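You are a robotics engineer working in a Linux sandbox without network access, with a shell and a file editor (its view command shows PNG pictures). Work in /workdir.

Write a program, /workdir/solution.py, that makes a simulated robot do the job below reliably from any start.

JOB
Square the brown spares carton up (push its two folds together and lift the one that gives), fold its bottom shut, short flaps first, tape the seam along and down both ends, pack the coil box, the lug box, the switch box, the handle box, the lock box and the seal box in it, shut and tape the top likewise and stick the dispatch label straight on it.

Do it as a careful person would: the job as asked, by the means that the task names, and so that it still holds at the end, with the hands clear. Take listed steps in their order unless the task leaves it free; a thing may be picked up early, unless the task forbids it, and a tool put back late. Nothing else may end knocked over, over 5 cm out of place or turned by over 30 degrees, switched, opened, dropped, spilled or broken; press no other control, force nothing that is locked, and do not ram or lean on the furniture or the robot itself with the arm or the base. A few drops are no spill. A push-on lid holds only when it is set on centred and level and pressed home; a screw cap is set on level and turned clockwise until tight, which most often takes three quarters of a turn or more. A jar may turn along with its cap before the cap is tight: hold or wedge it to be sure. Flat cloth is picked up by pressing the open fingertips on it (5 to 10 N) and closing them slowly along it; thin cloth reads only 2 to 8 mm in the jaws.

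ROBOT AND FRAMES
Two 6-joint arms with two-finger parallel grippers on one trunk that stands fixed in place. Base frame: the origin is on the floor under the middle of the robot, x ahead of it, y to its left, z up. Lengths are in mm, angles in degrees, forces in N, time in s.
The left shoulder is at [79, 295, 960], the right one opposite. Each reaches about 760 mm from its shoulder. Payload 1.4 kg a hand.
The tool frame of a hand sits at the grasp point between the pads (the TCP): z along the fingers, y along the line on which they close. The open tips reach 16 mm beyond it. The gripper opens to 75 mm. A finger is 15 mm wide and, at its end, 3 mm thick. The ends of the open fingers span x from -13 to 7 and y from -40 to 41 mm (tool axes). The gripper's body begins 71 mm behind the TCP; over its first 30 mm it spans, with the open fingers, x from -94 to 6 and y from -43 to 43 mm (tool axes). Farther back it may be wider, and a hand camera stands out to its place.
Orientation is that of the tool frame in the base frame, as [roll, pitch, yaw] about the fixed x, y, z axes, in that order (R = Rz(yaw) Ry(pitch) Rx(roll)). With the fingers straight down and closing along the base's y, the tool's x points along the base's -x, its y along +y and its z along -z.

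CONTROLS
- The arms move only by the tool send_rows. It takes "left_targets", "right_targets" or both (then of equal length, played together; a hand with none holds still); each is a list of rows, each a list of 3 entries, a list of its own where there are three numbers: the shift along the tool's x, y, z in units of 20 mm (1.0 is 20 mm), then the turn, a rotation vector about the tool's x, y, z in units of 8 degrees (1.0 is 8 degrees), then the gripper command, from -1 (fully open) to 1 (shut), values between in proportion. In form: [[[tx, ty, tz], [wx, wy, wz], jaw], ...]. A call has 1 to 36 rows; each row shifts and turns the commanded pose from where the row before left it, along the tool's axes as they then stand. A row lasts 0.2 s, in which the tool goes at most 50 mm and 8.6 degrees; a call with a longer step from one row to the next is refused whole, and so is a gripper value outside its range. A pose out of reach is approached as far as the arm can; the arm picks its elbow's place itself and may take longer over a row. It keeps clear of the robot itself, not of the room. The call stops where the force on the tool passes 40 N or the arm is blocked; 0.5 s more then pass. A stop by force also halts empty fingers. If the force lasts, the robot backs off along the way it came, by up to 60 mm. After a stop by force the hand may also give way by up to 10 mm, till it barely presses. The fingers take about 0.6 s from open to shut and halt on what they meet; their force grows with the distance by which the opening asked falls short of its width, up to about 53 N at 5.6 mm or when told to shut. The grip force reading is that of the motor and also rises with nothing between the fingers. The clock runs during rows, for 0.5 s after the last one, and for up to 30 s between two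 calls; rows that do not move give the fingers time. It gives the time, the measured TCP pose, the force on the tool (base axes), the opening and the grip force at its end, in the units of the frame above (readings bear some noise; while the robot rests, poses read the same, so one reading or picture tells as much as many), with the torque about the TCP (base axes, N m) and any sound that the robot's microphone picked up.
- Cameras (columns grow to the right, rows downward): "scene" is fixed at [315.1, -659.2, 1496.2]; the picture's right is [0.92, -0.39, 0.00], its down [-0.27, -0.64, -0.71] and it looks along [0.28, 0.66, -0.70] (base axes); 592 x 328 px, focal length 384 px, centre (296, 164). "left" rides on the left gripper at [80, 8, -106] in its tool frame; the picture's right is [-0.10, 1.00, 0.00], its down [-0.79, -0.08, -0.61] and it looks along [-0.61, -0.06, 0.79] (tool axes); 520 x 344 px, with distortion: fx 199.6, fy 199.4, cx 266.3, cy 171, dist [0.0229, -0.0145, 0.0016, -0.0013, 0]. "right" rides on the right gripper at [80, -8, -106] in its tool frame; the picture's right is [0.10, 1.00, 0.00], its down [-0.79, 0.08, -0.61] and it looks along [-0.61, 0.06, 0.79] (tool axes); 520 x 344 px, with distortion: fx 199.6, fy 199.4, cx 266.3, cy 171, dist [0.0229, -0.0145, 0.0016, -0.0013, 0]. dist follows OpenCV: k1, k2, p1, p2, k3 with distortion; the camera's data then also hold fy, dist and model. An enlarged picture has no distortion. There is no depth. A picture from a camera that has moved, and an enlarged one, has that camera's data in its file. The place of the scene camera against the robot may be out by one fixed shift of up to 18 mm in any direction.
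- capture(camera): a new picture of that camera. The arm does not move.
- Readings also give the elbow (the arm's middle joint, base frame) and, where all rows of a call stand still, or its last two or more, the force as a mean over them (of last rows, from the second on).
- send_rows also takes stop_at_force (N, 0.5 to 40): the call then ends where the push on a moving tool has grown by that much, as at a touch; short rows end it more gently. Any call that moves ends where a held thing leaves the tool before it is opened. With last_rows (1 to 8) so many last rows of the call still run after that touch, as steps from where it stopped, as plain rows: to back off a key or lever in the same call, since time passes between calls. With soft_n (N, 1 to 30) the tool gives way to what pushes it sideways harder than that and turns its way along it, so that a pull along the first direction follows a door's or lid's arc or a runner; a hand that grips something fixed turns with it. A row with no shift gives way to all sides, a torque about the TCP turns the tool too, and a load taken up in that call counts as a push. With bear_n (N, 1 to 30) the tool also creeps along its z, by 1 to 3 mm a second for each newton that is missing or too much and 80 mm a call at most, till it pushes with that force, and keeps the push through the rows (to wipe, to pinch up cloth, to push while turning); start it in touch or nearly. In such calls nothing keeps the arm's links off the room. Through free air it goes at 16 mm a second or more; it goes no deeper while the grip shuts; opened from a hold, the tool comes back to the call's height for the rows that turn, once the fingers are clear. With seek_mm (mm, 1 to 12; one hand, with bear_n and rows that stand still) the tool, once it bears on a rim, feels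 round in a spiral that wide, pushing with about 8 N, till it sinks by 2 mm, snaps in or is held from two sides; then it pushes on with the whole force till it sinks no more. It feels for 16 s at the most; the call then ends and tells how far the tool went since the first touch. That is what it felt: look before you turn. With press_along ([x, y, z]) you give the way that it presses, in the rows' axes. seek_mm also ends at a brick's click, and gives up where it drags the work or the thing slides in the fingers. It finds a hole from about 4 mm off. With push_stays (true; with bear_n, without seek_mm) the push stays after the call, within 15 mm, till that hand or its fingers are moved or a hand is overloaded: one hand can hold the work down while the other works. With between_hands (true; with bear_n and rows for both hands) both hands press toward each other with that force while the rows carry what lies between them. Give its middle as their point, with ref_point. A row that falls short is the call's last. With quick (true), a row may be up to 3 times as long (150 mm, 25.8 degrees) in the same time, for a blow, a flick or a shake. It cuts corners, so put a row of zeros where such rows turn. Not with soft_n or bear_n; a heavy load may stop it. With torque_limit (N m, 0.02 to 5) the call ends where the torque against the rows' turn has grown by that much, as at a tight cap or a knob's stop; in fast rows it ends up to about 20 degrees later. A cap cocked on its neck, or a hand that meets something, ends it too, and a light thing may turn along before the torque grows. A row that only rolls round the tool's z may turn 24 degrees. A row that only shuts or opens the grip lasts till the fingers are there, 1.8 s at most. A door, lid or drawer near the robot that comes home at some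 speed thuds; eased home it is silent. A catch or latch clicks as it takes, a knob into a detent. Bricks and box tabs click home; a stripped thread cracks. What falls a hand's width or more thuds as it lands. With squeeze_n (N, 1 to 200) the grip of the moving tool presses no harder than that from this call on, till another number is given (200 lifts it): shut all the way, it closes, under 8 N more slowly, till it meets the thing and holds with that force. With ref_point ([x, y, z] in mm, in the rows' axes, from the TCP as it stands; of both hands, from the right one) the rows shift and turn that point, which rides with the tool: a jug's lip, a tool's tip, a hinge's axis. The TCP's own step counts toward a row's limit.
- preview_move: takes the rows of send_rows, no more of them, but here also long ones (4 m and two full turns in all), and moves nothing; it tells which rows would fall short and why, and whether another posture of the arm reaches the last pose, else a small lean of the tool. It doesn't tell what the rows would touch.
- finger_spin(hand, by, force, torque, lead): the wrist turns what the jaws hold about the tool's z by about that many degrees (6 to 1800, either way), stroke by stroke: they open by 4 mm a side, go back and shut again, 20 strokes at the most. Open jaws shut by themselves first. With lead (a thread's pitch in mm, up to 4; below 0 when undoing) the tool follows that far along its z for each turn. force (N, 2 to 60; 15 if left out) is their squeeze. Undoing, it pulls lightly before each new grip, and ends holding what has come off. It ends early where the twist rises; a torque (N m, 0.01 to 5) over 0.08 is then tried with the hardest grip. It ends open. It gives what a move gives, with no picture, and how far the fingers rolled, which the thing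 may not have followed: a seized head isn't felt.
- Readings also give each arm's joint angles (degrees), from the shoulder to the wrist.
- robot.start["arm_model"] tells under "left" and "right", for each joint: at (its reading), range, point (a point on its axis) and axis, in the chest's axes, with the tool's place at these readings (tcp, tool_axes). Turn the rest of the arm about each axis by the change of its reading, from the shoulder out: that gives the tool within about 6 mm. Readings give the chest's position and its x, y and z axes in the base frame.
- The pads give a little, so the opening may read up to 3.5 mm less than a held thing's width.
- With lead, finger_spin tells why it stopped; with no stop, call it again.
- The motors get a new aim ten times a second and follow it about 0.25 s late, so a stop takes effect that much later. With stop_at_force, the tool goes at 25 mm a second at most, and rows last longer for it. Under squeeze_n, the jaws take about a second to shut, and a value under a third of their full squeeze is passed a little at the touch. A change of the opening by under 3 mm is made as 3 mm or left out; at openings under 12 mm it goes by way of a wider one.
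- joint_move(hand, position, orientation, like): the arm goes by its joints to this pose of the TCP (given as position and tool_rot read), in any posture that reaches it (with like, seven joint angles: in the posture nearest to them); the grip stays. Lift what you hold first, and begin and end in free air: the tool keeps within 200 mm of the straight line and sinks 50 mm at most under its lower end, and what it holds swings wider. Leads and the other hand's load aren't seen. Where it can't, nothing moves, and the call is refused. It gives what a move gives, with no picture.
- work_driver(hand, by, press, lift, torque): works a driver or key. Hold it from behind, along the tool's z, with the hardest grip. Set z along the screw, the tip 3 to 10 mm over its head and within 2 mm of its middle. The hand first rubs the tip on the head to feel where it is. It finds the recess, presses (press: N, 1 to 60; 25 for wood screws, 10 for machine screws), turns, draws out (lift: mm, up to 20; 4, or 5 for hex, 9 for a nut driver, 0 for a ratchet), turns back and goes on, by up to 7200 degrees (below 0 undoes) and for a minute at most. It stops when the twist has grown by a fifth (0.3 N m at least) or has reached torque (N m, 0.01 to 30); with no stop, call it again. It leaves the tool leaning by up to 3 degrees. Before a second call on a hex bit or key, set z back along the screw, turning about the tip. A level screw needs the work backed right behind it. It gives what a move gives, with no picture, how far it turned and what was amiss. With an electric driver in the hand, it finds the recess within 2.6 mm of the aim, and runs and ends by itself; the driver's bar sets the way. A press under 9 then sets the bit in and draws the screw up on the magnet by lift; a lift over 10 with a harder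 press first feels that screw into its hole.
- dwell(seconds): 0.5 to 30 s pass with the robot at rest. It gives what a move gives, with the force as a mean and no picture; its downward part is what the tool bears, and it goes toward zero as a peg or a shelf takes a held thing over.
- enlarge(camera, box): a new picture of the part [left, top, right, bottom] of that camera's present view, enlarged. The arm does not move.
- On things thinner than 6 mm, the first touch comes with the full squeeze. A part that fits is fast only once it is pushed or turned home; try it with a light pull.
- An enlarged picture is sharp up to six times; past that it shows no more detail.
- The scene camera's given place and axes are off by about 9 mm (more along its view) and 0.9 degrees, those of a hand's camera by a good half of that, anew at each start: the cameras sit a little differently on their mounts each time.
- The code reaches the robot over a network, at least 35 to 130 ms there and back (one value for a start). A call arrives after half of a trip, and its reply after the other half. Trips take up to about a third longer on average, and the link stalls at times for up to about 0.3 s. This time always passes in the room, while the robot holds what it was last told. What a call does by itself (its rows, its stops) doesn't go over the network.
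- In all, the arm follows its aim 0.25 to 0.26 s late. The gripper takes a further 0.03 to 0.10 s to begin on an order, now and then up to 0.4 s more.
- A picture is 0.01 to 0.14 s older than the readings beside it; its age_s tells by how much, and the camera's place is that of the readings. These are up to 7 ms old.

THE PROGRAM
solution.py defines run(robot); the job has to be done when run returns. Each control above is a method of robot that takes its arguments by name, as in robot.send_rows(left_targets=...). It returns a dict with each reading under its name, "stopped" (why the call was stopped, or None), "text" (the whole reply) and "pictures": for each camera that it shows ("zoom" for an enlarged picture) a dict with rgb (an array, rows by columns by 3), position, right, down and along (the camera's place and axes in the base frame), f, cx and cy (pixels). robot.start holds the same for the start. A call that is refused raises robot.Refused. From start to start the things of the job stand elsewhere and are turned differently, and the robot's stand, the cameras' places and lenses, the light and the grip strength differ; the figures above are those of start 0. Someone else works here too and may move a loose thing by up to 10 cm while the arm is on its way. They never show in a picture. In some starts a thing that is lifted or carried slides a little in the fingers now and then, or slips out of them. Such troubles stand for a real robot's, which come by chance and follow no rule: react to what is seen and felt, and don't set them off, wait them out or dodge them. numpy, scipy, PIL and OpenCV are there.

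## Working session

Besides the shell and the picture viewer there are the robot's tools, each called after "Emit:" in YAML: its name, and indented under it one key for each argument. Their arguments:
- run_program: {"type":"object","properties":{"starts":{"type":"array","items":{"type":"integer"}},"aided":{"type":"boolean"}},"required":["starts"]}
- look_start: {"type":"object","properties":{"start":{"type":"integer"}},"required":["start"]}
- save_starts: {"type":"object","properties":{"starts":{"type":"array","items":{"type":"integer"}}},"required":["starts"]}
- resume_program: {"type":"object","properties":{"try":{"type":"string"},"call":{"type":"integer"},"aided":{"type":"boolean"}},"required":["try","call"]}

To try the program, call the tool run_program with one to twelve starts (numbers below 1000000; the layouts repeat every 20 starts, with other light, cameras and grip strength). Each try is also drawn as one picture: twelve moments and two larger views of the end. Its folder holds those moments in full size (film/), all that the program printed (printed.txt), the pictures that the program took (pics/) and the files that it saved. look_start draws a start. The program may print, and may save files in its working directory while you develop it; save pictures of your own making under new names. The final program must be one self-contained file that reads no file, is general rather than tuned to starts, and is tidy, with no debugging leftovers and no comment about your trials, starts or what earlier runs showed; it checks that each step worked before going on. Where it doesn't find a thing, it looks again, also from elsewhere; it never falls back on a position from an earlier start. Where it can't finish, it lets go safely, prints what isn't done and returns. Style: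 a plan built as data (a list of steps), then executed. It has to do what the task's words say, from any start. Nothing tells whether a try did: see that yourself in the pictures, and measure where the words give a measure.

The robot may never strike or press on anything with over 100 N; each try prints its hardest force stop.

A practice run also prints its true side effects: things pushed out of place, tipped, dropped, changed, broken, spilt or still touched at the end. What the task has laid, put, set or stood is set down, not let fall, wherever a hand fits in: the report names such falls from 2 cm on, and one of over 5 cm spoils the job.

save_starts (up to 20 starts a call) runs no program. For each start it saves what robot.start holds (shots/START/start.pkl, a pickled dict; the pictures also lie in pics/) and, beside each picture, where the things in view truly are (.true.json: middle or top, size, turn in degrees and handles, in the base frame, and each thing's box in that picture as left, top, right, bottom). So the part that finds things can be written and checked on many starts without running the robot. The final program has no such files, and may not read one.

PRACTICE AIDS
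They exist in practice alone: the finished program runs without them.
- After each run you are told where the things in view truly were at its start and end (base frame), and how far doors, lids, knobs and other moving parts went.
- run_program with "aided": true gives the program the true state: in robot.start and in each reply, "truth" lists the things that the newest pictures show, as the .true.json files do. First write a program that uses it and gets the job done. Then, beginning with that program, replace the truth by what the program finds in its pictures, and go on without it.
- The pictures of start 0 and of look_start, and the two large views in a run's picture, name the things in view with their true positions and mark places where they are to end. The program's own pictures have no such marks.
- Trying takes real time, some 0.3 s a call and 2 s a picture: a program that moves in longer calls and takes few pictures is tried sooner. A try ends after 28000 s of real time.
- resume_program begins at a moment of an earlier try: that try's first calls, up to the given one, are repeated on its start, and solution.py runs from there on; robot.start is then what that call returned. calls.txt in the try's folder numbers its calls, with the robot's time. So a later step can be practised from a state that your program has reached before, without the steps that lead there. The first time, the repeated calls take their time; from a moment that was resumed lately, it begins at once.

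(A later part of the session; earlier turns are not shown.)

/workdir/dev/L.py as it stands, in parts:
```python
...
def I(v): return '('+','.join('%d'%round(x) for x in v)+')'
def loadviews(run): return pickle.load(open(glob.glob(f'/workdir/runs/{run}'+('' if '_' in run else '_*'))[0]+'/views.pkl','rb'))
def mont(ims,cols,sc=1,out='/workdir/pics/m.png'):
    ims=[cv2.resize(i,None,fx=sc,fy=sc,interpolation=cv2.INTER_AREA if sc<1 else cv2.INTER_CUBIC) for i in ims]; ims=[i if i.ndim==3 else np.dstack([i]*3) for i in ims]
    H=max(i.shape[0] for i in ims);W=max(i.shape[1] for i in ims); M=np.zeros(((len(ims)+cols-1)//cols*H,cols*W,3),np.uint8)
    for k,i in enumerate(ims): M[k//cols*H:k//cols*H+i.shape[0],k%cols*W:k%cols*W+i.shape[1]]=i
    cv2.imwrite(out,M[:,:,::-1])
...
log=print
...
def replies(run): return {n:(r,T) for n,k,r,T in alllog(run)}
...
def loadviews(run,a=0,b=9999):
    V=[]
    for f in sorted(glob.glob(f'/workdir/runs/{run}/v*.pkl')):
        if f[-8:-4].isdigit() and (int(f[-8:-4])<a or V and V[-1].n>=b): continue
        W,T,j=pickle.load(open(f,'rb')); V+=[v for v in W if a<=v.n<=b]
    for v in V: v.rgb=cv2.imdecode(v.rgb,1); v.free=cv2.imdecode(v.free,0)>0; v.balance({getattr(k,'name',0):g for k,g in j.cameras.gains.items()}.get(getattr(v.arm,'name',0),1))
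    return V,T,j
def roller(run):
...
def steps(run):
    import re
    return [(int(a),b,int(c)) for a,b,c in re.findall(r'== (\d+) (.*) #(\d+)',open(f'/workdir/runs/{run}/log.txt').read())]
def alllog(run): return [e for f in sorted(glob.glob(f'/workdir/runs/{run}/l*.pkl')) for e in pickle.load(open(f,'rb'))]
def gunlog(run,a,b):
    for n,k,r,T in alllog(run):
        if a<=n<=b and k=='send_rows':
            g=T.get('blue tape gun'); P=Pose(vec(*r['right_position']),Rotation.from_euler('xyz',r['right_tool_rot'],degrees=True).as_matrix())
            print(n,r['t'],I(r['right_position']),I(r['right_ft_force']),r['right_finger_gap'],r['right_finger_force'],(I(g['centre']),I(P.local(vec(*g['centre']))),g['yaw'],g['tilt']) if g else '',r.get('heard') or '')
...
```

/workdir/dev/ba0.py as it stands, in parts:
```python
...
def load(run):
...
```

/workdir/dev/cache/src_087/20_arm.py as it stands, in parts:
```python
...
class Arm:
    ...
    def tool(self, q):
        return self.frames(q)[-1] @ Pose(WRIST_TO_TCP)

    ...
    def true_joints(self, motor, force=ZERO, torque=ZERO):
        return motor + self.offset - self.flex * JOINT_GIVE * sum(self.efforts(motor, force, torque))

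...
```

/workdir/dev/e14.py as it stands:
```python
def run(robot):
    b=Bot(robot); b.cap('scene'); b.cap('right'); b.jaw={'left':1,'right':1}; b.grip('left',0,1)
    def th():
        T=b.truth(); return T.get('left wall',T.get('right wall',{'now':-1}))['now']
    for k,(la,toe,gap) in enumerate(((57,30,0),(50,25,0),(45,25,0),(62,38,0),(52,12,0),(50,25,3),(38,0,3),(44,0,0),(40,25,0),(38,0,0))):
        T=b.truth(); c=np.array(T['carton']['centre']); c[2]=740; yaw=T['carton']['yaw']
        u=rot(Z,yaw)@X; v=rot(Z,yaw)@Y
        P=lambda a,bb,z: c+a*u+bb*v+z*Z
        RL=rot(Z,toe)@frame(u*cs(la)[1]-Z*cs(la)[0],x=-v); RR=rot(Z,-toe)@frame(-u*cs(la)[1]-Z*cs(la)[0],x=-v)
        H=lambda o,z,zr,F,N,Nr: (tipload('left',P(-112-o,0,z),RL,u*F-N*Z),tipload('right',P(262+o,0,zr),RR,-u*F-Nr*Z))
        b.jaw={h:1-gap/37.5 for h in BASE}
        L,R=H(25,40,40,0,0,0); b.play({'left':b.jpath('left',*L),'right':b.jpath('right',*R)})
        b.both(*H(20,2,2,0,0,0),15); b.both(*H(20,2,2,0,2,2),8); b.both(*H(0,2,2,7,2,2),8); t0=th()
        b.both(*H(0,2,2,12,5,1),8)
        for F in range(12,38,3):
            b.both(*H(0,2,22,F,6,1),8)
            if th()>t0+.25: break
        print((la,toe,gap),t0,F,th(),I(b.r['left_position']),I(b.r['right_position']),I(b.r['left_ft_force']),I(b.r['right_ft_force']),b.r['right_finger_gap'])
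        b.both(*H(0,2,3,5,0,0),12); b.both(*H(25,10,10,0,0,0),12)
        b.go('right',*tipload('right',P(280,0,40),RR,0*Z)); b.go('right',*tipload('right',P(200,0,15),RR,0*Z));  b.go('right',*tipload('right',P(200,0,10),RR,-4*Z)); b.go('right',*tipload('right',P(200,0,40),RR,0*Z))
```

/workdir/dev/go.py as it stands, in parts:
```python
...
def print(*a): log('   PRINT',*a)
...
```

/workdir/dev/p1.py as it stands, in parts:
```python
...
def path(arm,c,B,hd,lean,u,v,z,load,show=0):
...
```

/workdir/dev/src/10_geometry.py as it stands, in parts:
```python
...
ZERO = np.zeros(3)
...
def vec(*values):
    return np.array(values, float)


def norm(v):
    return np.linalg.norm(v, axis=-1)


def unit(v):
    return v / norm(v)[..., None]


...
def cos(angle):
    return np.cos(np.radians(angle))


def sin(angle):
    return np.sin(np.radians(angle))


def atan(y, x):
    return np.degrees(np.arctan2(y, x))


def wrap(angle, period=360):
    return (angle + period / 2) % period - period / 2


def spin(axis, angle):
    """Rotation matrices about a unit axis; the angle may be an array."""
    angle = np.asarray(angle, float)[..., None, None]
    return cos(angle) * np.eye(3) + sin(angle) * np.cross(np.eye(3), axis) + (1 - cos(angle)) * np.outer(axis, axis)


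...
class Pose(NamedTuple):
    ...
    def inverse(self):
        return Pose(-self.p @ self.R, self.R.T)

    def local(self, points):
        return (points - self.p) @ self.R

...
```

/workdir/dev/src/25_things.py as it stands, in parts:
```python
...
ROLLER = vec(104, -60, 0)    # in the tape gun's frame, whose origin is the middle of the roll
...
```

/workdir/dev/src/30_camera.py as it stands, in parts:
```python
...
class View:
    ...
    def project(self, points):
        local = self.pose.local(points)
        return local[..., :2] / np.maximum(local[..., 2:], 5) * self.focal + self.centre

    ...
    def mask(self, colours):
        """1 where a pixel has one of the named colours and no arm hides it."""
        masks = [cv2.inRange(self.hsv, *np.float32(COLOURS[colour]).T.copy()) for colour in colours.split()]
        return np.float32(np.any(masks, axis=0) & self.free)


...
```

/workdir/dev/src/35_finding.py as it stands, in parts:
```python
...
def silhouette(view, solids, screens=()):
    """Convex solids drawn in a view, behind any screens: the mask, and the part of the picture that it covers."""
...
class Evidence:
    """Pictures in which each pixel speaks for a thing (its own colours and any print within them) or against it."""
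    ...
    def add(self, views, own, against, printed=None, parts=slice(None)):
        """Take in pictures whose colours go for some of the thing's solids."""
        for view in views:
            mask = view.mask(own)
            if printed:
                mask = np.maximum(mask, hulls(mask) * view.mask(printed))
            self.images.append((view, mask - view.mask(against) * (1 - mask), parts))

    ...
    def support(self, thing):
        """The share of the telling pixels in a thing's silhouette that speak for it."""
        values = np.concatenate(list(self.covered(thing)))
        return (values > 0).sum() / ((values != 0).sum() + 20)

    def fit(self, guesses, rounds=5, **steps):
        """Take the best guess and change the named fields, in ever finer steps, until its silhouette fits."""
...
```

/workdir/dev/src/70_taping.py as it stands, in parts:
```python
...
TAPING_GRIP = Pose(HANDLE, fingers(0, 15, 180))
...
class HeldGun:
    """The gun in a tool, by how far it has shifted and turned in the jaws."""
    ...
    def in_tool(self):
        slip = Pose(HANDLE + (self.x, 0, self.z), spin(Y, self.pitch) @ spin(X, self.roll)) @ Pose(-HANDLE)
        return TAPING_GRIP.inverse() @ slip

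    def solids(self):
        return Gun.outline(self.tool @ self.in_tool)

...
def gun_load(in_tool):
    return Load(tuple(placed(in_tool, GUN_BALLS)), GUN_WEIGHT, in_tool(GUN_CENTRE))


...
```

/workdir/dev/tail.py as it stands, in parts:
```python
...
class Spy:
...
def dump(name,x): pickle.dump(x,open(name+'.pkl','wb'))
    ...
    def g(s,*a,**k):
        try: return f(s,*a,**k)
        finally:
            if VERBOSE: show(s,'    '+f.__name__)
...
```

```bash
cd /workdir/dev; cat > y1.py <<'E'
exec(open('L.py').read())
for d in sorted(glob.glob('/workdir/runs/08[5-9]_*')+glob.glob('/workdir/runs/09[02-7]_*')):
    run=os.path.basename(d)
    if not os.path.exists(d+'/log.txt') or not glob.glob(d+'/l*.pkl'): continue
    S=steps(run); A=alllog(run); ro=roller(run); out=[]
    Cs={}; C=None
    for n,k,r,T in A:
        C=T.get('carton',C); Cs[n]=C
    for (a,b,c),(a2,b2,c2) in zip(S,S[1:]):
        if a in (14,33):
            E=[(n,r,T) for n,k,r,T in A if c<n<=c2 and k=='send_rows']
            con=[(n,r,T) for n,r,T in E if n in ro and -130<ro[n][0][0]<-115 and norm(r['right_ft_force'][:2])>3]
            if not con: continue
            snd=' '.join(r.get('heard') or '' for n,r,T in E)
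            n,r,T=con[min(1,len(con)-1)]; g=T['blue tape gun']
            out.append('%s y%d x%.0f z%d yaw%d t%d F%.0f'%('OK' if 'rip' in snd or 'snap' in snd else '--NO',ro[n][0][1],ro[n][0][0],ro[n][0][2],wrap(g['yaw']-Cs[n]['yaw'],180),g['tilt'],norm(r['right_ft_force'][:2]))+('!' if a2==a else ''))
    if out: print(run[:3],run[9:],' | '.join(out))
E
python3 y1.py
```

```text
087 56 OK y3 x-126 z40 yaw0 t86 F7
088 63 OK y3 x-127 z39 yaw-3 t88 F6 | OK y3 x-127 z39 yaw-7 t82 F6
088 64 OK y8 x-125 z39 yaw-1 t89 F7! | OK y6 x-126 z39 yaw-1 t87 F7 | OK y7 x-123 z41 yaw-3 t84 F7
088 65 OK y1 x-123 z37 yaw-1 t88 F6 | OK y3 x-123 z38 yaw-5 t83 F7
088 67 OK y3 x-127 z41 yaw0 t90 F6 | OK y4 x-127 z45 yaw-4 t84 F6
088 68 OK y5 x-125 z40 yaw-4 t85 F5 | OK y4 x-123 z40 yaw-3 t85 F5
088 69 OK y1 x-125 z40 yaw2 t90 F7 | OK y4 x-124 z40 yaw-2 t86 F7
088 70 OK y3 x-123 z38 yaw-3 t87 F6 | OK y8 x-122 z37 yaw-3 t84 F6
088 71 OK y3 x-125 z40 yaw-1 t86 F7 | OK y5 x-122 z41 yaw-1 t86 F6
088 72 OK y1 x-126 z40 yaw0 t91 F7 | OK y6 x-125 z39 yaw-1 t89 F6
089 66 OK y2 x-124 z39 yaw-3 t85 F7
092 117 OK y3 x-124 z38 yaw-1 t90 F7 | OK y5 x-123 z38 yaw-5 t83 F7! | OK y4 x-125 z38 yaw-5 t83 F7
092 118 OK y1 x-122 z39 yaw0 t90 F6 | OK y3 x-124 z38 yaw0 t87 F7
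092 120 OK y9 x-123 z39 yaw2 t90 F7 | OK y6 x-124 z35 yaw-3 t86 F7
092 122 OK y2 x-124 z43 yaw4 t92 F6
094 66 OK y4 x-122 z38 yaw-2 t87 F7!
095 74 OK y0 x-127 z41 yaw0 t91 F5 | OK y0 x-126 z41 yaw-3 t86 F6
095 75 OK y2 x-125 z40 yaw-2 t88 F6 | OK y8 x-125 z40 yaw-5 t82 F6
095 76 OK y5 x-123 z40 yaw-1 t89 F8 | OK y5 x-122 z38 yaw-6 t81 F8
095 77 OK y6 x-123 z40 yaw0 t88 F7 | OK y4 x-123 z41 yaw-4 t83 F6
095 80 OK y5 x-124 z37 yaw-1 t87 F8 | OK y7 x-124 z34 yaw-6 t82 F7
095 81 OK y0 x-124 z41 yaw-1 t90 F6 | OK y2 x-125 z36 yaw-4 t85 F6
095 82 OK y1 x-126 z41 yaw-1 t88 F7 | OK y1 x-126 z42 yaw-3 t86 F7
097 78 OK y-3 x-125 z41 yaw1 t91 F6 | OK y0 x-123 z40 yaw0 t89 F7
097 83 OK y-4 x-126 z39 yaw-3 t91 F5 | OK y1 x-127 z39 yaw-7 t83 F7
097 84 OK y2 x-122 z42 yaw1 t92 F7 | OK y3 x-124 z36 yaw-1 t89 F7
097 85 OK y-5 x-126 z42 yaw-2 t89 F7 | OK y0 x-125 z39 yaw-5 t84 F7
097 86 OK y-6 x-124 z37 yaw-2 t86 F7 | OK y-1 x-124 z36 yaw-3 t84 F7
097 87 OK y-4 x-121 z41 yaw-6 t87 F7 | OK y2 x-123 z41 yaw-5 t84 F7
097 88 OK y0 x-123 z40 yaw0 t90 F6 | OK y3 x-122 z38 yaw-4 t85 F6
097 89 OK y3 x-126 z41 yaw8 t94 F8 | --NO y-16 x-124 z35 yaw2 t90 F7! | --NO y-16 x-123 z33 yaw-7 t80 F7! | OK y-1 x-124 z36 yaw-1 t86 F7! | --NO y-15 x-122 z42 yaw-5 t83 F7
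097 90 OK y2 x-123 z39 yaw-2 t85 F5
097 91 OK y3 x-123 z43 yaw6 t93 F7 | OK y0 x-121 z38 yaw-2 t86 F7
```

```bash
cd /workdir/dev; cat > y1.py <<'E'
exec(open('L.py').read())
run='097_start89'
S=steps(run); A=alllog(run); ro=roller(run); R=replies(run)
C=None;Cs={}
for n,k,r,T in A:
    C=T.get('carton',C); Cs[n]=C
for (a,b,c),(a2,b2,c2) in zip(S,S[1:]):
    if a in (14,33):
        E=[(n,r,T) for n,k,r,T in A if c<n<=c2 and k=='send_rows']
        con=[(n,r,T) for n,r,T in E if norm(r['right_ft_force'][:2])>5 and r['left_ft_force'][2]>10]
        if not con: continue
        n,r,T=con[1]; g=T.get('blue tape gun')
        V,_,j=loadviews(run,n,n+14)
        F=spin(Z,Cs[n]['yaw']); Rt=Rotation.from_euler('xyz',r['right_tool_rot'],degrees=True).as_matrix()
        d=unit(F.T@(vec(*g['handles'][0])-g['centre'])) if g else ZERO
        h=j.held_gun
        print(n,[r.get('heard') for n,r,T in E if r.get('heard')],I(ro[n][0]) if n in ro else '', 'd',I(100*d),'lean %.0f'%atan(d[2],-d[0]),'tool y',I(100*F.T@Rt[:,1]),'tool z',I(100*F.T@Rt[:,2]),I((h.x,h.z,h.roll,h.pitch)), g and (g['yaw'],g['tilt']))
E
python3 y1.py; grep -n "class Gun" -A62 src/25_things.py
```

```text
494 ['rip', 'rip', 'rip', 'snap'] (-126,4,42) d (-87,-10,48) lean 29 tool y (-66,3,-75) tool z (21,97,-15) (2,6,2,2) (-26.0, 94)
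1255 [] (-124,-16,35) d (-86,-2,51) lean 30 tool y (-68,1,-73) tool z (17,98,-14) (-4,-20,0,-3) (-32.0, 90)
1280 [] (-123,-16,34) d (-87,8,49) lean 29 tool y (-67,-10,-74) tool z (13,96,-25) (5,-9,3,-2) (-41.0, 80)
1523 ['rip', 'rip', 'rip', 'snap, rip', 'snap, thud'] (-124,-2,37) d (-87,1,49) lean 29 tool y (-67,-4,-74) tool z (19,96,-22) (-2,-1,3,2) (-35.0, 86)
1587 [] (-122,-16,43) d (-88,6,47) lean 28 tool y (-66,-5,-75) tool z (20,95,-24) (0,4,5,2) (-39.0, 83)
77:class Gun(Thing):
78-    """The tape gun: x from the handle towards the roller. It belongs on its side, but may have rolled over in a fall."""
79-    roll: float = 0.0
80-    rise: float = 0.0    # how far its handle is up, as when it stands on its head or leans on something
81-
82-    @cached_property
83-    def middle(self):
84-        dip = np.interp(self.roll, (-180, -90, 0, 90, 180), (4, 20, 0, 6, 4))    # till the handle's end rests on the table
85-        turned = Pose(R=spin(Y, self.rise - dip) @ spin(X, self.roll))
86-        points = np.concatenate([*self.outline(turned), turned(ROLLER - ROLLER_RADIUS * Y + np.outer((-29, 29), Z))])
87-        return self.foot @ turned.shifted(-points[:, 2].min() * Z)
88-
89-    @property
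90-    def on_edge(self):
91-        return bool(abs(sin(self.roll)) > 0.7)
92-
93-    def is_near(self, other, length, angle):
94-        return self.roll == other.roll and super().is_near(other, length, angle)
95-
96-    @staticmethod
97-    def parts(frame):
98-        """The handle, the head and the roll."""
99-        spans = [((-191, -41, -14), (-63, -13, 14)), ((50, -72, -29), (116, -25, 29)),
100-                 ((-53, -34, -29), (53, 34, 29)), ((-34, -53, -29), (34, 53, 29))]
101-        return [Block.between(low, high, frame) for low, high in spans]
102-
103-    @staticmethod
104-    def outline(frame):
105-        """The handle and the roll as solids."""
106-        turn, z = grid(np.arange(0, 360, 15), (-TAPE_WIDTH / 2, TAPE_WIDTH / 2))
107-        return [Gun.parts(frame)[0].corners(), frame(np.column_stack([ROLL_RADIUS * cos(turn), ROLL_RADIUS * sin(turn), z]))]
108-
109-    def blocks(self):
110-        return self.parts(self.middle)
111-
112-    def solids(self):
113-        middle = self.middle
114-        tape = [(x, y, z) for x, y in ((20, -49), (100, -72), (116, -62), (104, -48)) for z in (-24, 24)]
115-        return self.outline(middle) + [middle(tape)] * self.on_edge
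116-
117-    @staticmethod
118-    def side_plate(frame, camera):
119-        """The bright plate that hides a part of the roll, if it is turned towards a camera."""
120-        plate = [(x, y, -34) for x, y in ((-82, 18), (-82, -46), (106, -68), (112, -54), (28, 24))]
121-        return [frame(plate)] if frame.local(camera)[2] < -34 else []
122-
123-    def screens(self, camera):
124-        return self.side_plate(self.middle, camera)
125-
126-
127-@dataclass(frozen=True)
128-class Carton(Thing):
129-    """The carton, by its middle. Its x runs along the long walls and its z towards the end that is worked on.
130-
131-    That end faces up, or the robot while the carton lies on its front wall. Its flaps' angles go by their
132-    walls' names, from 0 (in line with the wall) to 90 (shut); `lower` is the angle of the other end's flaps.
133-    """
134-    corner: float = 2.0    # the angle between front and left wall
135-    lying: bool = True
136-    lower: float = 0.0
137-    front: float = 0.0
138-    right: float = 0.0
139-    back: float = 0.0
```

```bash
cd /workdir/dev; cat > y1.py <<'E'
exec(open('L.py').read())
run='097_start89'
ims=[]
for a,b in ((1251,1254),(1276,1279),(1519,1522),(1583,1586)):
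    V,_,j=loadviews(run,a,b+10); V=[v for v in V if v.n<=b]
    h=j.held_gun; print(a,[v.n for v in V],I((h.x,h.z,h.roll,h.pitch)))
    for v in V:
        im=v.rgb.copy().clip(0,255).astype(np.uint8); im[~v.free]//=2
        for s in h.solids(): cv2.polylines(im,[cv2.convexHull(v.project(s).astype(np.int32))],True,(255,0,0),1)
        ims.append(cv2.resize(im,None,fx=420/max(im.shape[:2]),fy=420/max(im.shape[:2]),interpolation=cv2.INTER_AREA))
mont(ims,4)
E
python3 y1.py; cat src/35_finding.py | sed -n 1,110p
```

```text
1251 [1252, 1253] (-4,-20,0,-3)
1276 [1277, 1278] (5,-9,3,-2)
1519 [1520, 1521] (0,4,5,2)
1583 [1584, 1585] (-2,-1,3,2)
# ----------------------------------------------------------------------------------------------- finding things

CELL = 4.0
MAP_X, MAP_Y = np.meshgrid(np.arange(150, 1000, CELL), np.arange(-1100, 750, CELL), indexing='ij')


def colour_map(views, colours, height=0.0, screen=None):
    """For each cell of a level map, the share of the views that see it, past any screen, in one of the named colours."""
    points = np.stack([MAP_X, MAP_Y, np.full_like(MAP_X, TABLE + height)], axis=-1)
    coloured, seen = 0, 0.5
    for view in views:
        clear = ~screen.hides(points, view.pose.p) if screen else 1
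        coloured = coloured + clear * view.sample(view.mask(colours), points)
        seen = seen + clear * view.sample(view.free, points)
    return coloured / seen


def smoothed(chart, size):
    return cv2.GaussianBlur(np.float32(chart), (0, 0), size / CELL)


def peak(chart):
    """The place and the value of a map's highest cell."""
    cell = chart.argmax()
    return MAP_X.flat[cell], MAP_Y.flat[cell], chart.flat[cell]


def remoteness(thing):
    """How far each cell of the map is from a thing."""
    return np.hypot(MAP_X - thing.x, MAP_Y - thing.y)


def silhouette(view, solids, screens=()):
    """Convex solids drawn in a view, behind any screens: the mask, and the part of the picture that it covers."""
    outlines = [view.project(solid) for solid in solids if (view.pose.local(solid)[:, 2] > 5).all()]
    every = np.concatenate(outlines or [np.zeros((1, 2))])
    low = np.clip(every.min(axis=0).astype(int), 0, np.array(view.shape[::-1]) - 1)
    high = np.clip(every.max(axis=0).astype(int) + 2, low + 1, view.shape[::-1])
    mask = np.zeros((high - low)[::-1], np.uint8)
    for value, shapes in ((1, outlines), (0, map(view.project, screens))):
        for shape in shapes:
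            cv2.fillConvexPoly(mask, cv2.convexHull(np.int32((shape - low) * 16)), value, cv2.LINE_8, 4)
    return mask, (slice(low[1], high[1]), slice(low[0], high[0]))


def hulls(mask):
    """A mask with each of its patches made convex."""
    patches = cv2.morphologyEx(cv2.medianBlur(np.uint8(mask), 3), cv2.MORPH_CLOSE, np.ones((7, 7)))
    for contour in cv2.findContours(patches, cv2.RETR_EXTERNAL, cv2.CHAIN_APPROX_SIMPLE)[0]:
        cv2.fillConvexPoly(patches, cv2.convexHull(contour), 1)
    return patches


class Evidence:
    """Pictures in which each pixel speaks for a thing (its own colours and any print within them) or against it."""

    def __init__(self, views, own, against, printed=None, parts=slice(None)):
        self.images = []
        self.add(views, own, against, printed, parts)

    def add(self, views, own, against, printed=None, parts=slice(None)):
        """Take in pictures whose colours go for some of the thing's solids."""
        for view in views:
            mask = view.mask(own)
            if printed:
                mask = np.maximum(mask, hulls(mask) * view.mask(printed))
            self.images.append((view, mask - view.mask(against) * (1 - mask), parts))

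    def covered(self, thing):
        solids = thing.solids()
        for view, image, parts in self.images:
            mask, window = silhouette(view, solids[parts], thing.screens(view.pose.p) if hasattr(thing, 'screens') else ())
            yield image[window][mask > 0]

    def score(self, thing):
        return sum(values.sum() for values in self.covered(thing))

    def support(self, thing):
        """The share of the telling pixels in a thing's silhouette that speak for it."""
        values = np.concatenate(list(self.covered(thing)))
        return (values > 0).sum() / ((values != 0).sum() + 20)

    def fit(self, guesses, rounds=5, **steps):
        """Take the best guess and change the named fields, in ever finer steps, until its silhouette fits."""
        thing = max(guesses, key=self.score)
        best = self.score(thing)
        for scale in 0.5 ** np.arange(rounds):
            for _ in range(8):
                before = best
                for (name, step), sign in itertools.product(steps.items(), (1, -1)):
                    trial = replace(thing, **{name: getattr(thing, name) + sign * scale * step})
                    score = self.score(trial)
                    if score > best:
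                        thing, best = trial, score
                if best == before:
                    break
        return thing


def find_table(views):
    """The x of the table's near edge and the y of its left and right ends."""
    top = colour_map(views, 'table carton') > 0.45
    rows = np.flatnonzero(np.convolve(top.sum(axis=1) * CELL > 600, np.ones(40), 'valid') == 40)
    if not len(rows):
        raise Trouble('the table is not in view')
    columns = np.flatnonzero(top[rows[0]:rows[0] + 70].sum(axis=0) * CELL > 60)
    return MAP_X[rows[0], 0] - CELL / 2, MAP_Y[0, columns[-1]], MAP_Y[0, columns[0]]


def find_flat_carton(views):
```

View /workdir/pics/m.png

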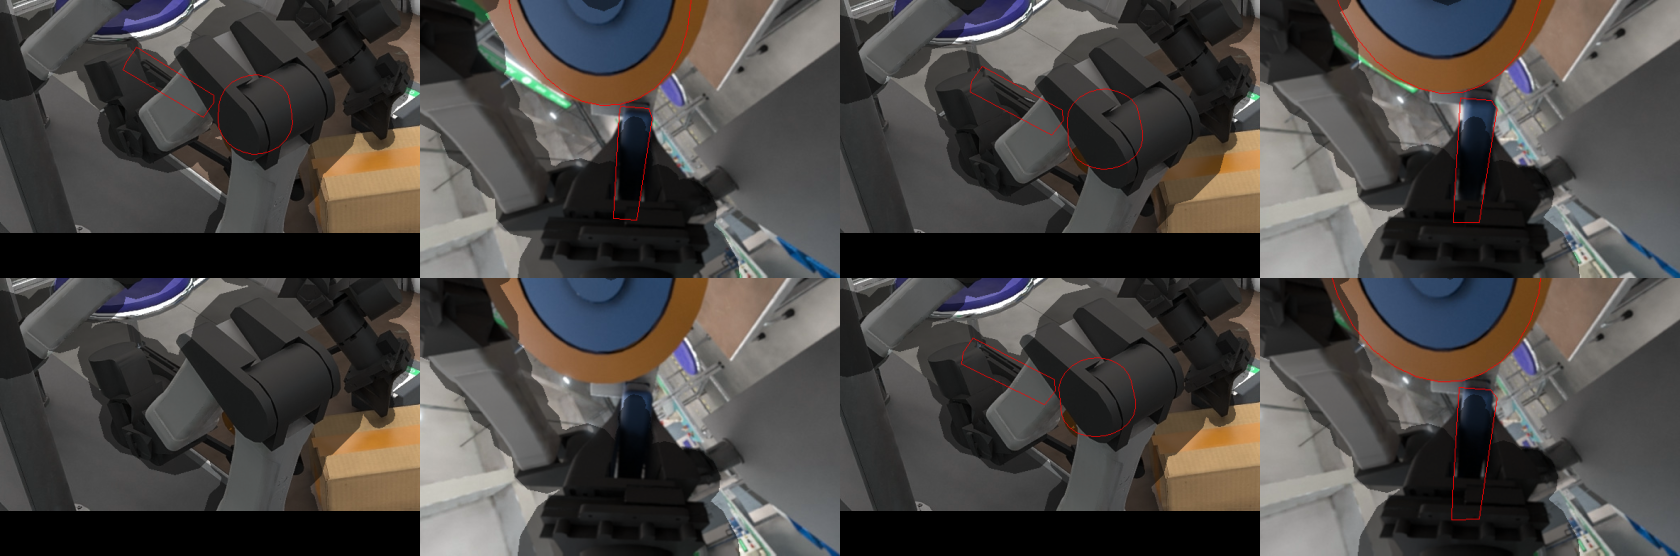

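```bash
cd /workdir/dev; cat > y1.py <<'E'
exec(open('L.py').read())
run='097_start89'
ims=[]
for a,b in ((1251,1254),(1276,1279),(1583,1586)):
    V,_,j=loadviews(run,a,b+10); V=[v for v in V if v.n<=b]
    v=V[1]
    im=v.rgb.copy().clip(0,255).astype(np.uint8); ims.append(im)
    m=np.zeros_like(im)
    for c,col in (('table',(90,90,90)),('pale',(255,255,255)),('dark',(40,0,40)),('carton',(255,0,0)),('tape',(255,200,0)),('blue',(0,0,255))): m[v.mask(c)>0]=col
    ims.append(m)
    H,W=im.shape[:2]
    print([ (tuple(im[int(y*H),int(x*W)]),tuple(cv2.cvtColor(im,cv2.COLOR_RGB2HSV)[int(y*H),int(x*W)])) for x,y in ((.21,.1),(.27,.25),(.45,.33),(.63,.12))])
mont(ims,2,.55)
E
python3 y1.py | sed 's/np.uint8//g'; sed -n 1,75p src/30_camera.py
```

```text
[(((158), (125), (106)), ((11), (84), (158))), (((162), (136), (122)), ((11), (63), (162))), (((125), (80), (42)), ((14), (169), (125))), (((115), (73), (28)), ((16), (193), (115)))]
[(((157), (120), (100)), ((11), (93), (157))), (((93), (120), (100)), ((68), (57), (120))), (((115), (91), (69)), ((14), (102), (115))), (((118), (73), (30)), ((15), (190), (118)))]
[(((146), (110), (86)), ((12), (105), (146))), (((139), (102), (80)), ((11), (108), (139))), (((122), (78), (41)), ((14), (169), (122))), (((109), (67), (25)), ((15), (197), (109)))]
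# ----------------------------------------------------------------------------------------------------- cameras

TABLE_COLOUR, CARTON_COLOUR = vec(1.225, 1, 0.818), vec(1.25, 1, 0.69)
# Ranges of hue and saturation after the white balance, and of brightness as a share of the table's.
COLOURS = {'table': ((12, 31), (0.24, 0.42), (0.3, 1.6)), 'carton': ((31, 44), (0.37, 0.66), (0.25, 9)),
           'red': ((-15, 14), (0.42, 1), (0.3, 9)), 'orange': ((17, 36), (0.56, 1), (0.3, 9)),
           'yellow': ((42, 66), (0.42, 1), (0.4, 9)), 'green': ((110, 165), (0.25, 1), (0.25, 9)),
           'blue': ((200, 235), (0.3, 1), (0.35, 9)), 'purple': ((258, 310), (0.22, 1), (0.3, 9)),
           'tape': ((17, 35), (0.46, 1), (0.3, 9)), 'shade': ((25, 46), (0.3, 0.66), (0.1, 1.25)),
           'pale': ((-45, 315), (0, 0.22), (0.95, 9)), 'dark': ((-45, 315), (0, 0.24), (0, 0.8))}


def resemble(colours, colour, tolerance):
    """Which of some colours are like a given one but for their brightness."""
    return norm(np.log(colours / colours[:, 1:2] / colour)) < tolerance


def camera_pose(picture):
    """A picture's camera as the robot gives it: x to the right, y downward, z along the view."""
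    left, _, right = np.linalg.svd(np.column_stack([picture['right'], picture['down'], picture['along']]))
    return Pose(vec(*picture['position']), left @ right)


class View:
    """An undistorted picture with the true pose of its camera and the postures of the arms at that moment."""

    def __init__(self, picture, arm, motors):
        self.arm, self.motors = arm, motors
        self.told = self.pose = camera_pose(picture)
        self.focal = vec(picture['f'], picture.get('fy', picture['f']))
        self.centre = vec(picture['cx'], picture['cy']) - 0.5
        self.rgb = np.ascontiguousarray(picture['rgb'], np.uint8)
        self.shape = self.rgb.shape[:2]
        if picture.get('dist') is not None:
            lens = np.array([[self.focal[0], 0, self.centre[0]], [0, self.focal[1], self.centre[1]], [0, 0, 1]])
            maps = cv2.initUndistortRectifyMap(lens, vec(*picture['dist']), None, lens, self.shape[::-1], cv2.CV_32F)
            self.rgb = cv2.remap(self.rgb, *maps, cv2.INTER_CUBIC, borderMode=cv2.BORDER_REPLICATE)
        self.gaps = {each: each.gap for each in motors}
        self.free = self.hsv = None

    def project(self, points):
        local = self.pose.local(points)
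        return local[..., :2] / np.maximum(local[..., 2:], 5) * self.focal + self.centre

    def rays(self, pixels):
        """Unit directions through pixels, in the camera's axes."""
        flat = (pixels - self.centre) / self.focal
        return unit(np.concatenate([flat, np.ones_like(flat[..., :1])], axis=-1))

    def sample(self, image, points):
        """The values of an image at the places where a two-dimensional array of points shows; 0 outside it."""
        pixels = np.clip(self.project(points), -9, 9999).astype(np.float32)
        return cv2.remap(image.astype(np.float32), pixels, None, cv2.INTER_LINEAR)

    def mask_arms(self):
        """Work out which pixels no arm can be hiding; a picture that is washed out tells nothing."""
        hidden = np.full(self.shape, np.median(self.rgb) > 235, np.uint8)
        turns = np.arange(0, 360, 30)[:, None]
        for arm, motor in self.motors.items():
            q = arm.true_joints(motor)
            finger_backs = arm.balls(q, self.gaps[arm] + 28, Load())[FINGER_ENDS:-LINKS - len(HAND_BALLS)]
            for *centre, radius in (*arm.balls(q, self.gaps[arm]), *finger_backs):
                radius += 4 if arm is self.arm else 12
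                if self.pose.local(vec(*centre))[2] > radius:
                    sight = unit(centre - self.pose.p)
                    across = unit(np.cross(sight, self.pose.R[:, 0]))
                    rim = centre + radius * (cos(turns) * across + sin(turns) * np.cross(sight, across))
                    cv2.fillConvexPoly(hidden, self.project(rim).round().astype(np.int32), 1)
        self.free = hidden == 0

    def table_pixels(self):
        """The colours that show where the table is."""
        points = np.stack(grid(np.arange(300, 800, 8), np.arange(-800, 500, 8), [TABLE]), axis=-1)[None]
        return self.sample(self.rgb, points)[self.sample(self.free, points) > 0.99] + 1
```

View /workdir/pics/m.png

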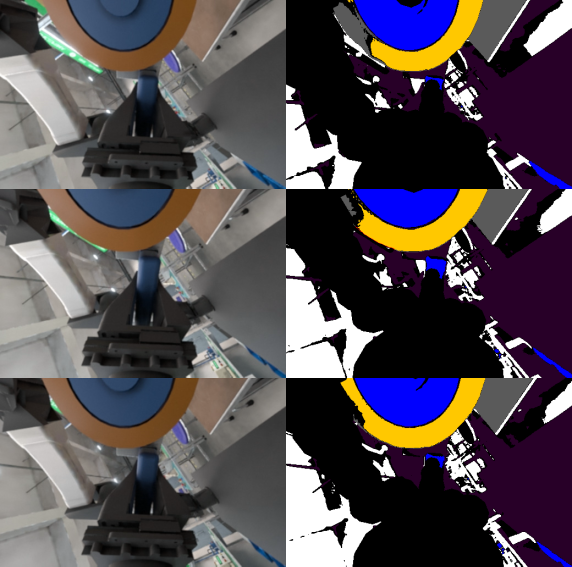

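```bash
cd /workdir/dev; cat > y2.py <<'E'
exec(open('L.py').read())
D=[]
for d in sorted(glob.glob('/workdir/runs/09[257]_*')):
    run=os.path.basename(d); S=steps(run); A=alllog(run); R={n:(k,r,T) for n,k,r,T in A}
    for (a,b,c),(a2,b2,c2) in zip(S,S[1:]):
        if 11<=a<=15 or 30<=a<=34:
            try: V,_,j=loadviews(run,c,c2)
            except Exception as e: continue
            for k,v in enumerate(V):
                if v.arm is not None and v.arm.name=='right' and R[v.n][0]=='enlarge':
                    m=max(n for n in R if n<v.n and R[n][0]=='send_rows'); r,T=R[m][1:]
                    if not(15<r['right_finger_gap']<30) or 'blue tape gun' not in T: continue
                    if a not in(15,34) and r['left_ft_force'][2]<10: continue
                    arm=v.arm; arm.load=gun_load(TAPING_GRIP.inverse()); tool=arm.tool(arm.true_joints(v.motors[arm]))
                    vs=[w for w in V[max(k-1,0):k] if w.arm is None and w.n==v.n-1]+[v]
                    if v.mask('blue').mean()<.02: continue
                    for w in vs: w.rgb=None; w.hsv=np.float16(w.hsv)
                    D.append((run,a,v.n,tool,vs,T['blue tape gun'])); break
print(len(D)); pickle.dump(D,open('cache/held.pkl','wb'))
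E
time python3 y2.py; ls -la cache/held.pkl; sed -n 75,100p src/30_camera.py; grep -n "ROLL_RADIUS *=\|ROLL_RADIUS,.*=" src/*.py
```

```text
0
-rw-r--r-- 1 agent agent 5 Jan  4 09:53 cache/held.pkl

    def balance(self, gains):
        """Take the camera's colour cast and exposure out of the picture."""
        colours = gains * self.table_pixels()
        table = colours[resemble(colours, TABLE_COLOUR, 0.1)]
        level = np.median(table[:, 0]) if len(table) > 60 else 0.9 * np.median(np.append(self.rgb.max(axis=2)[self.free], 255))
        self.hsv = cv2.cvtColor(cv2.GaussianBlur(np.float32(self.rgb * gains / level), (0, 0), 0.6), cv2.COLOR_RGB2HSV)
        self.hsv[..., 0] = (self.hsv[..., 0] + 45) % 360 - 45

    def mask(self, colours):
        """1 where a pixel has one of the named colours and no arm hides it."""
        masks = [cv2.inRange(self.hsv, *np.float32(COLOURS[colour]).T.copy()) for colour in colours.split()]
        return np.float32(np.any(masks, axis=0) & self.free)


class Cameras:
    """Takes pictures and keeps what is known about the cameras."""

    def __init__(self, rig):
        self.rig = rig
        self.scene_error = Pose()
        self.gains = {}
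        pictures = rig.robot.start['pictures']
        self.lenses = {arm: View(pictures[arm.name if arm else 'scene'], arm, {}) for arm in (None, *rig.arms)}
        for arm in rig.arms:
            arm.mount = arm.reading.inverse() @ self.lenses[arm].told
src/25_things.py:10:ROLL_RADIUS, ROLLER_RADIUS, TAPE_WIDTH = 53.0, 12.0, 48.0
real	0m19.493s
user	0m18.053s
sys	0m1.507s
```

```bash
cd /workdir/dev; cat > y1.py <<'E'
exec(open('L.py').read())
A=alllog('097_start89'); print([(n,k) for n,k,r,T in A if 1249<n<1256])
E
python3 y1.py; sed -n 100,145p src/30_camera.py
```

```text
[(1250, 'send_rows'), (1251, 'send_rows'), (1252, 'enlarge'), (1253, 'capture'), (1254, 'send_rows'), (1255, 'send_rows')]
            arm.mount = arm.reading.inverse() @ self.lenses[arm].told

    def pose(self, arm):
        return arm.pose @ arm.mount if arm else self.lenses[None].told @ self.scene_error

    def take(self, arm=None, box=None):
        """A picture from a hand's camera or else from the scene's, enlarged if a box is given."""
        camera, robot = arm.name if arm else 'scene', self.rig.robot
        if box is None:
            picture = robot.capture(camera=camera)['pictures'][camera]
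        else:
            picture = robot.enlarge(camera=camera, box=[float(edge) for edge in box])['pictures']['zoom']
        view = View(picture, arm, {each: each.motor for each in self.rig.arms})
        view.pose = self.pose(arm)
        view.mask_arms()
        view.balance(self.gains.get(arm, 1))
        return view

    def close_up(self, arm, block):
        """A picture enlarged around a block; None if that camera does not face it."""
        lens = self.lenses[arm]
        lens.pose, size = self.pose(arm), vec(*lens.shape[::-1])
        if (abs(lens.project(block.pose.p) / size - 0.5) > 0.52).any():
            return None
        pixels = np.clip(lens.project(block.corners()), 0, size)
        half = size / 2 * np.clip((np.ptp(pixels, axis=0) / size).max(), 0.2, 1)
        if half[0] > 0.45 * size[0]:
            return self.take(arm)
        middle = np.clip((pixels.min(axis=0) + pixels.max(axis=0)) / 2, half, size - half)
        return self.take(arm, (*middle - half, *middle + half))

    def find_casts(self, views):
        """Set each camera's white balance so that as much as possible looks like the table or the carton."""
        for arm in {view.arm for view in views if view.free.any()}:
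            colours = np.concatenate([view.table_pixels() for view in views if view.arm is arm])
            guesses = np.exp(np.stack(grid(np.linspace(-0.2, 0.2, 17), [0], np.linspace(-0.2, 0.2, 17)), axis=-1))
            gains = max(guesses, key=lambda gains: 2 * resemble(gains * colours[::5], TABLE_COLOUR, 0.05).sum()
                        + resemble(gains * colours[::5], CARTON_COLOUR, 0.05).sum())
            table = colours[resemble(gains * colours, TABLE_COLOUR, 0.1)]
            if len(table) < 200:
                raise Trouble('the table is not in view')
            self.gains[arm] = TABLE_COLOUR / np.median(table / table[:, 1:2], axis=0)
        for view in views:
            view.balance(self.gains.get(view.arm, 1))
```

```bash
cd /workdir/dev; sed -i "s/ and R\[v.n\]\[0\]=='enlarge':/:/" y2.py; python3 y2.py; ls -la cache/held.pkl; cat > y3.py <<'E'
exec(open('L.py').read())
D=pickle.load(open('cache/held.pkl','rb'))
for d in D:
    for v in d[4]: v.hsv=np.float32(v.hsv)
fits=[]
for run,a,n,tool,vs,g in D[::2]:
    e=Evidence(vs,'tape blue','table carton pale dark'); h=e.fit([HeldGun(tool)],x=3,z=3,roll=2,pitch=2)
    if e.support(h)>.95: fits.append((h,vs[-1]))
print(len(fits))
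t=np.arange(0,360,10)
for z in (22,24,26,28,30):
    out=[]
    for r in (36,37,38,39,40,41):
        s=0
        for h,v in fits:
            P=(h.tool@h.in_tool)(np.column_stack([r*cos(t),r*sin(t),z+0*t]))
            if not hasattr(v,'im'): v.im=v.mask('blue')-v.mask('tape')
            m,w=silhouette(v,[P]); s+=(v.im[w]*m).sum()
        out.append(int(s/len(fits)))
    print(z,out)
E
python3 y3.py
```

```text
218
-rw-r--r-- 1 agent agent 554077298 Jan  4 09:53 cache/held.pkl
71
22 [10325, 10185, 9696, 9069, 8405, 7728]
24 [10368, 10143, 9558, 8895, 8212, 7514]
26 [10355, 10036, 9403, 8718, 8010, 7291]
28 [10287, 9899, 9240, 8532, 7804, 7061]
30 [10170, 9747, 9070, 8339, 7590, 6824]
```

```bash
cd /workdir/dev; cat > y3.py <<'E'
exec(open('L.py').read())
D=pickle.load(open('cache/held.pkl','rb'))
for d in D:
    for v in d[4]: v.hsv=np.float32(v.hsv)
t=np.arange(0,360,15)
RH=36.5
class H2(HeldGun):
    def solids(s): return super().solids()+[(s.tool@s.in_tool)(np.column_stack([RH*cos(t),RH*sin(t),24+0*t]))]
rows=[]
for run,a,n,tool,vs,g in D:
    e=Evidence(vs,'tape blue','table carton pale dark'); h=e.fit([HeldGun(tool)],x=3,z=3,roll=2,pitch=2)
    e2=Evidence(vs,'tape blue','table carton pale dark',parts=slice(2)); e2.add(vs[-1:],'blue','tape table carton',parts=slice(2,3)); h2=e2.fit([H2(tool)],x=3,z=3,roll=2,pitch=2)
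    h3=e2.fit([H2(tool,roll=2)],x=3,z=3,pitch=2)
    true=tool.local(vec(*g['centre']))
    rows.append((run,a,n,[(k.x,k.z,k.roll,k.pitch) for k in (h,h2,h3)],[k.in_tool.p-true for k in (h,h2,h3)],[k.in_tool(ROLLER) for k in (h,h2,h3)],e.support(h)))
pickle.dump(rows,open('cache/held_rows.pkl','wb'))
E=np.array([r[4] for r in rows]); A=np.array([r[1] for r in rows]); A=np.where(A>20,A-19,A); P=np.array([r[5] for r in rows]); Q=np.array([r[3] for r in rows])
for a in range(11,16):
    m=A==a; print(a,m.sum())
    for k in range(3): print('   err',E[m,k].mean(0),'sd',E[m,k].std(0),'roller',P[m,k].mean(0),P[m,k].std(0),'par',Q[m,k].mean(0),Q[m,k].std(0))
for r in rows:
    if norm(r[5][0]-r[5][1])>7: print(r[0],r[1],r[2],[I(p) for p in r[3]],[I(e) for e in r[4]],'%.2f'%r[6])
E
python3 y3.py
```

```text
11 48
   err [37.4 -9.4  6.9] sd [2.3 5.6 3.6] roller [183.8  33.   45.9] [3.1 0.1 8.8] par [0.6 3.7 0.5 1. ] [1.6 3.5 2.1 2.1]
   err [37.5 -9.4  6.8] sd [2.3 5.6 3.6] roller [184.   33.   45.8] [3.4 0.1 9.4] par [0.7 4.1 0.4 1. ] [1.6 3.6 1.8 2.4]
   err [37.7 -9.3  6.6] sd [2.3 5.6 3.8] roller [183.6  33.1  47.7] [3.1 0.  8.6] par [0.8 3.9 2.  1.3] [1.6 3.4 0.  2.2]
12 43
   err [36.4 -9.8  6.6] sd [1.3 5.4 2.8] roller [184.9  33.   43.6] [1.5 0.1 3.7] par [0.9 3.1 0.3 0.1] [1.6 2.5 2.  0.6]
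   err [36.7 -9.7  6.4] sd [1.6 5.4 3. ] roller [185.   33.   44.3] [1.8 0.1 4.2] par [1.2 3.4 0.8 0.2] [1.7 2.6 2.1 1.1]
   err [36.6 -9.7  6.5] sd [1.5 5.3 2.9] roller [184.5  33.1  45.7] [1.7 0.  3.6] par [1.1 2.8 2.  0.3] [1.7 2.6 0.  1. ]
13 43
   err [37.3 -9.5  6.9] sd [3.5 5.3 3.5] roller [183.8  33.   47.4] [2.9 0.1 5.1] par [0.9 4.6 1.2 1.6] [2.6 3.4 2.1 1.7]
   err [37.7 -9.5  6.5] sd [3.3 5.3 3.5] roller [184.4  33.   46.5] [2.8 0.1 5.2] par [1.2 4.7 1.  1.3] [2.6 3.2 1.9 1.6]
   err [37.9 -9.5  6.4] sd [3.4 5.2 3.7] roller [184.5  33.1  46.9] [2.5 0.  3.9] par [1.4 4.1 2.  1. ] [2.6 3.  0.  1.4]
14 44
   err [ 34.3 -11.5   8. ] sd [4.4 3.3 5.7] roller [184.4  33.   46.7] [3.3 0.1 5.4] par [1.3 2.7 0.6 0.8] [2.6 4.3 2.3 1.1]
   err [ 35.  -11.6   6.8] sd [3.8 3.3 3.8] roller [185.3  33.   45.1] [2.7 0.1 4.5] par [1.7 4.4 0.2 0.9] [2.4 3.1 2.  1.3]
   err [ 35.1 -11.5   6.8] sd [3.7 3.3 3.8] roller [184.7  33.1  47.4] [2.7 0.  4.4] par [1.8 4.  2.  1.2] [2.4 3.2 0.  1.5]
15 40
   err [ 35.6 -12.3   6.7] sd [1.5 3.2 4.4] roller [184.1  33.1  48.3] [2.7 0.1 6.3] par [1.5 2.5 2.1 1. ] [2.1 2.5 2.4 1.5]
   err [ 35.7 -12.3   6.7] sd [1.6 3.2 4.4] roller [184.2  33.1  48.4] [2.3 0.1 6. ] par [1.6 2.6 2.  1.1] [2.  3.4 2.  1.9]
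   err [ 35.7 -12.3   6.9] sd [1.6 3.2 4.3] roller [184.2  33.1  48.7] [1.9 0.  4.7] par [1.6 2.5 2.  1.1] [2.  3.1 0.  1.7]
092_start117 12 312 ['(1,3,-1,0)', '(0,8,-2,4)', '(0,4,2,2)'] ['(36,-18,7)', '(35,-18,8)', '(36,-18,7)'] 0.94
092_start120 15 361 ['(8,6,2,4)', '(8,10,2,8)', '(8,10,2,8)'] ['(37,-15,0)', '(35,-15,0)', '(35,-15,0)'] 0.95
095_start74 14 396 ['(-1,5,0,2)', '(0,6,-2,0)', '(0,4,2,0)'] ['(38,-13,13)', '(40,-13,11)', '(40,-13,11)'] 0.97
095_start74 15 414 ['(-2,3,4,2)', '(0,3,1,0)', '(0,2,2,0)'] ['(34,-4,14)', '(36,-4,13)', '(36,-4,13)'] 0.96
095_start75 13 422 ['(-1,12,5,6)', '(1,5,4,0)', '(0,5,2,0)'] ['(29,-8,12)', '(31,-8,11)', '(30,-9,12)'] 0.96
095_start75 15 466 ['(1,6,1,0)', '(0,5,4,2)', '(0,6,2,1)'] ['(33,-10,9)', '(32,-10,10)', '(32,-10,10)'] 0.94
095_start75 32 1319 ['(-2,8,2,4)', '(0,3,2,0)', '(0,4,2,1)'] ['(29,-10,11)', '(30,-10,10)', '(30,-10,10)'] 0.96
095_start75 34 1471 ['(0,2,0,0)', '(0,1,4,1)', '(0,1,2,0)'] ['(34,-9,8)', '(33,-9,9)', '(34,-9,9)'] 0.94
095_start76 30 912 ['(-2,4,0,1)', '(-3,10,-1,6)', '(-2,6,2,2)'] ['(39,-14,5)', '(38,-14,5)', '(40,-14,5)'] 0.96
095_start77 30 1093 ['(-1,9,2,4)', '(0,3,1,0)', '(0,4,2,1)'] ['(35,-14,9)', '(36,-14,9)', '(36,-14,9)'] 0.96
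095_start82 11 372 ['(2,7,-1,1)', '(3,4,-1,-2)', '(3,5,2,-1)'] ['(38,-11,5)', '(40,-11,3)', '(40,-11,3)'] 0.96
095_start82 12 396 ['(2,8,0,2)', '(3,4,0,-2)', '(3,3,2,-2)'] ['(38,-12,4)', '(40,-12,2)', '(40,-12,3)'] 0.95
095_start82 15 671 ['(1,5,3,3)', '(3,1,3,-2)', '(3,1,2,-2)'] ['(36,-14,9)', '(38,-14,7)', '(38,-14,8)'] 0.96
097_start78 31 1008 ['(0,6,1,0)', '(2,6,0,-2)', '(1,5,2,-1)'] ['(36,-15,7)', '(39,-15,5)', '(38,-14,6)'] 0.95
097_start78 32 1035 ['(0,15,0,6)', '(2,9,-1,0)', '(1,10,2,2)'] ['(36,-15,5)', '(39,-15,4)', '(38,-15,4)'] 0.95
097_start78 34 1079 ['(2,6,1,0)', '(1,12,1,5)', '(1,11,2,5)'] ['(37,-13,10)', '(35,-13,12)', '(35,-13,11)'] 0.96
097_start83 13 346 ['(-1,3,2,2)', '(0,3,-1,0)', '(0,1,2,0)'] ['(38,-7,9)', '(39,-7,8)', '(39,-7,9)'] 0.96
097_start85 13 432 ['(1,8,3,4)', '(3,4,1,0)', '(2,4,2,0)'] ['(37,-10,5)', '(39,-10,4)', '(39,-10,4)'] 0.96
097_start89 31 1171 ['(0,6,0,0)', '(-2,6,3,2)', '(-1,7,2,2)'] ['(36,-9,8)', '(35,-9,9)', '(35,-9,8)'] 0.95
097_start89 31 1200 ['(0,6,0,0)', '(-1,6,3,2)', '(-1,7,2,2)'] ['(37,-9,8)', '(35,-8,9)', '(36,-9,9)'] 0.95
097_start89 32 1227 ['(-1,4,3,0)', '(-2,10,3,4)', '(-2,10,2,4)'] ['(39,-9,8)', '(38,-9,8)', '(37,-9,8)'] 0.96
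097_start89 33 1253 ['(-4,-16,10,0)', '(0,4,3,0)', '(-1,4,2,0)'] ['(26,-11,23)', '(34,-12,7)', '(33,-12,8)'] 0.92
097_start89 33 1278 ['(3,-8,2,2)', '(7,15,3,2)', '(6,15,2,2)'] ['(21,-12,28)', '(31,-11,6)', '(30,-12,7)'] 0.96
097_start89 33 1585 ['(-3,3,3,4)', '(0,4,3,0)', '(0,7,2,1)'] ['(28,-12,15)', '(32,-12,10)', '(32,-12,9)'] 0.97
097_start90 13 501 ['(2,3,3,0)', '(0,7,4,4)', '(2,3,2,0)'] ['(41,3,6)', '(40,3,7)', '(41,3,6)'] 0.96
097_start91 11 368 ['(2,4,3,0)', '(0,8,4,4)', '(0,8,2,4)'] ['(41,-2,5)', '(40,-2,5)', '(39,-2,6)'] 0.96
097_start91 13 522 ['(0,10,3,4)', '(2,8,2,1)', '(2,8,2,1)'] ['(39,-2,5)', '(40,-2,4)', '(40,-2,4)'] 0.95
097_start91 14 669 ['(0,-3,-1,2)', '(1,1,1,6)', '(1,0,2,6)'] ['(32,-7,4)', '(33,-7,5)', '(33,-7,6)'] 0.97
```

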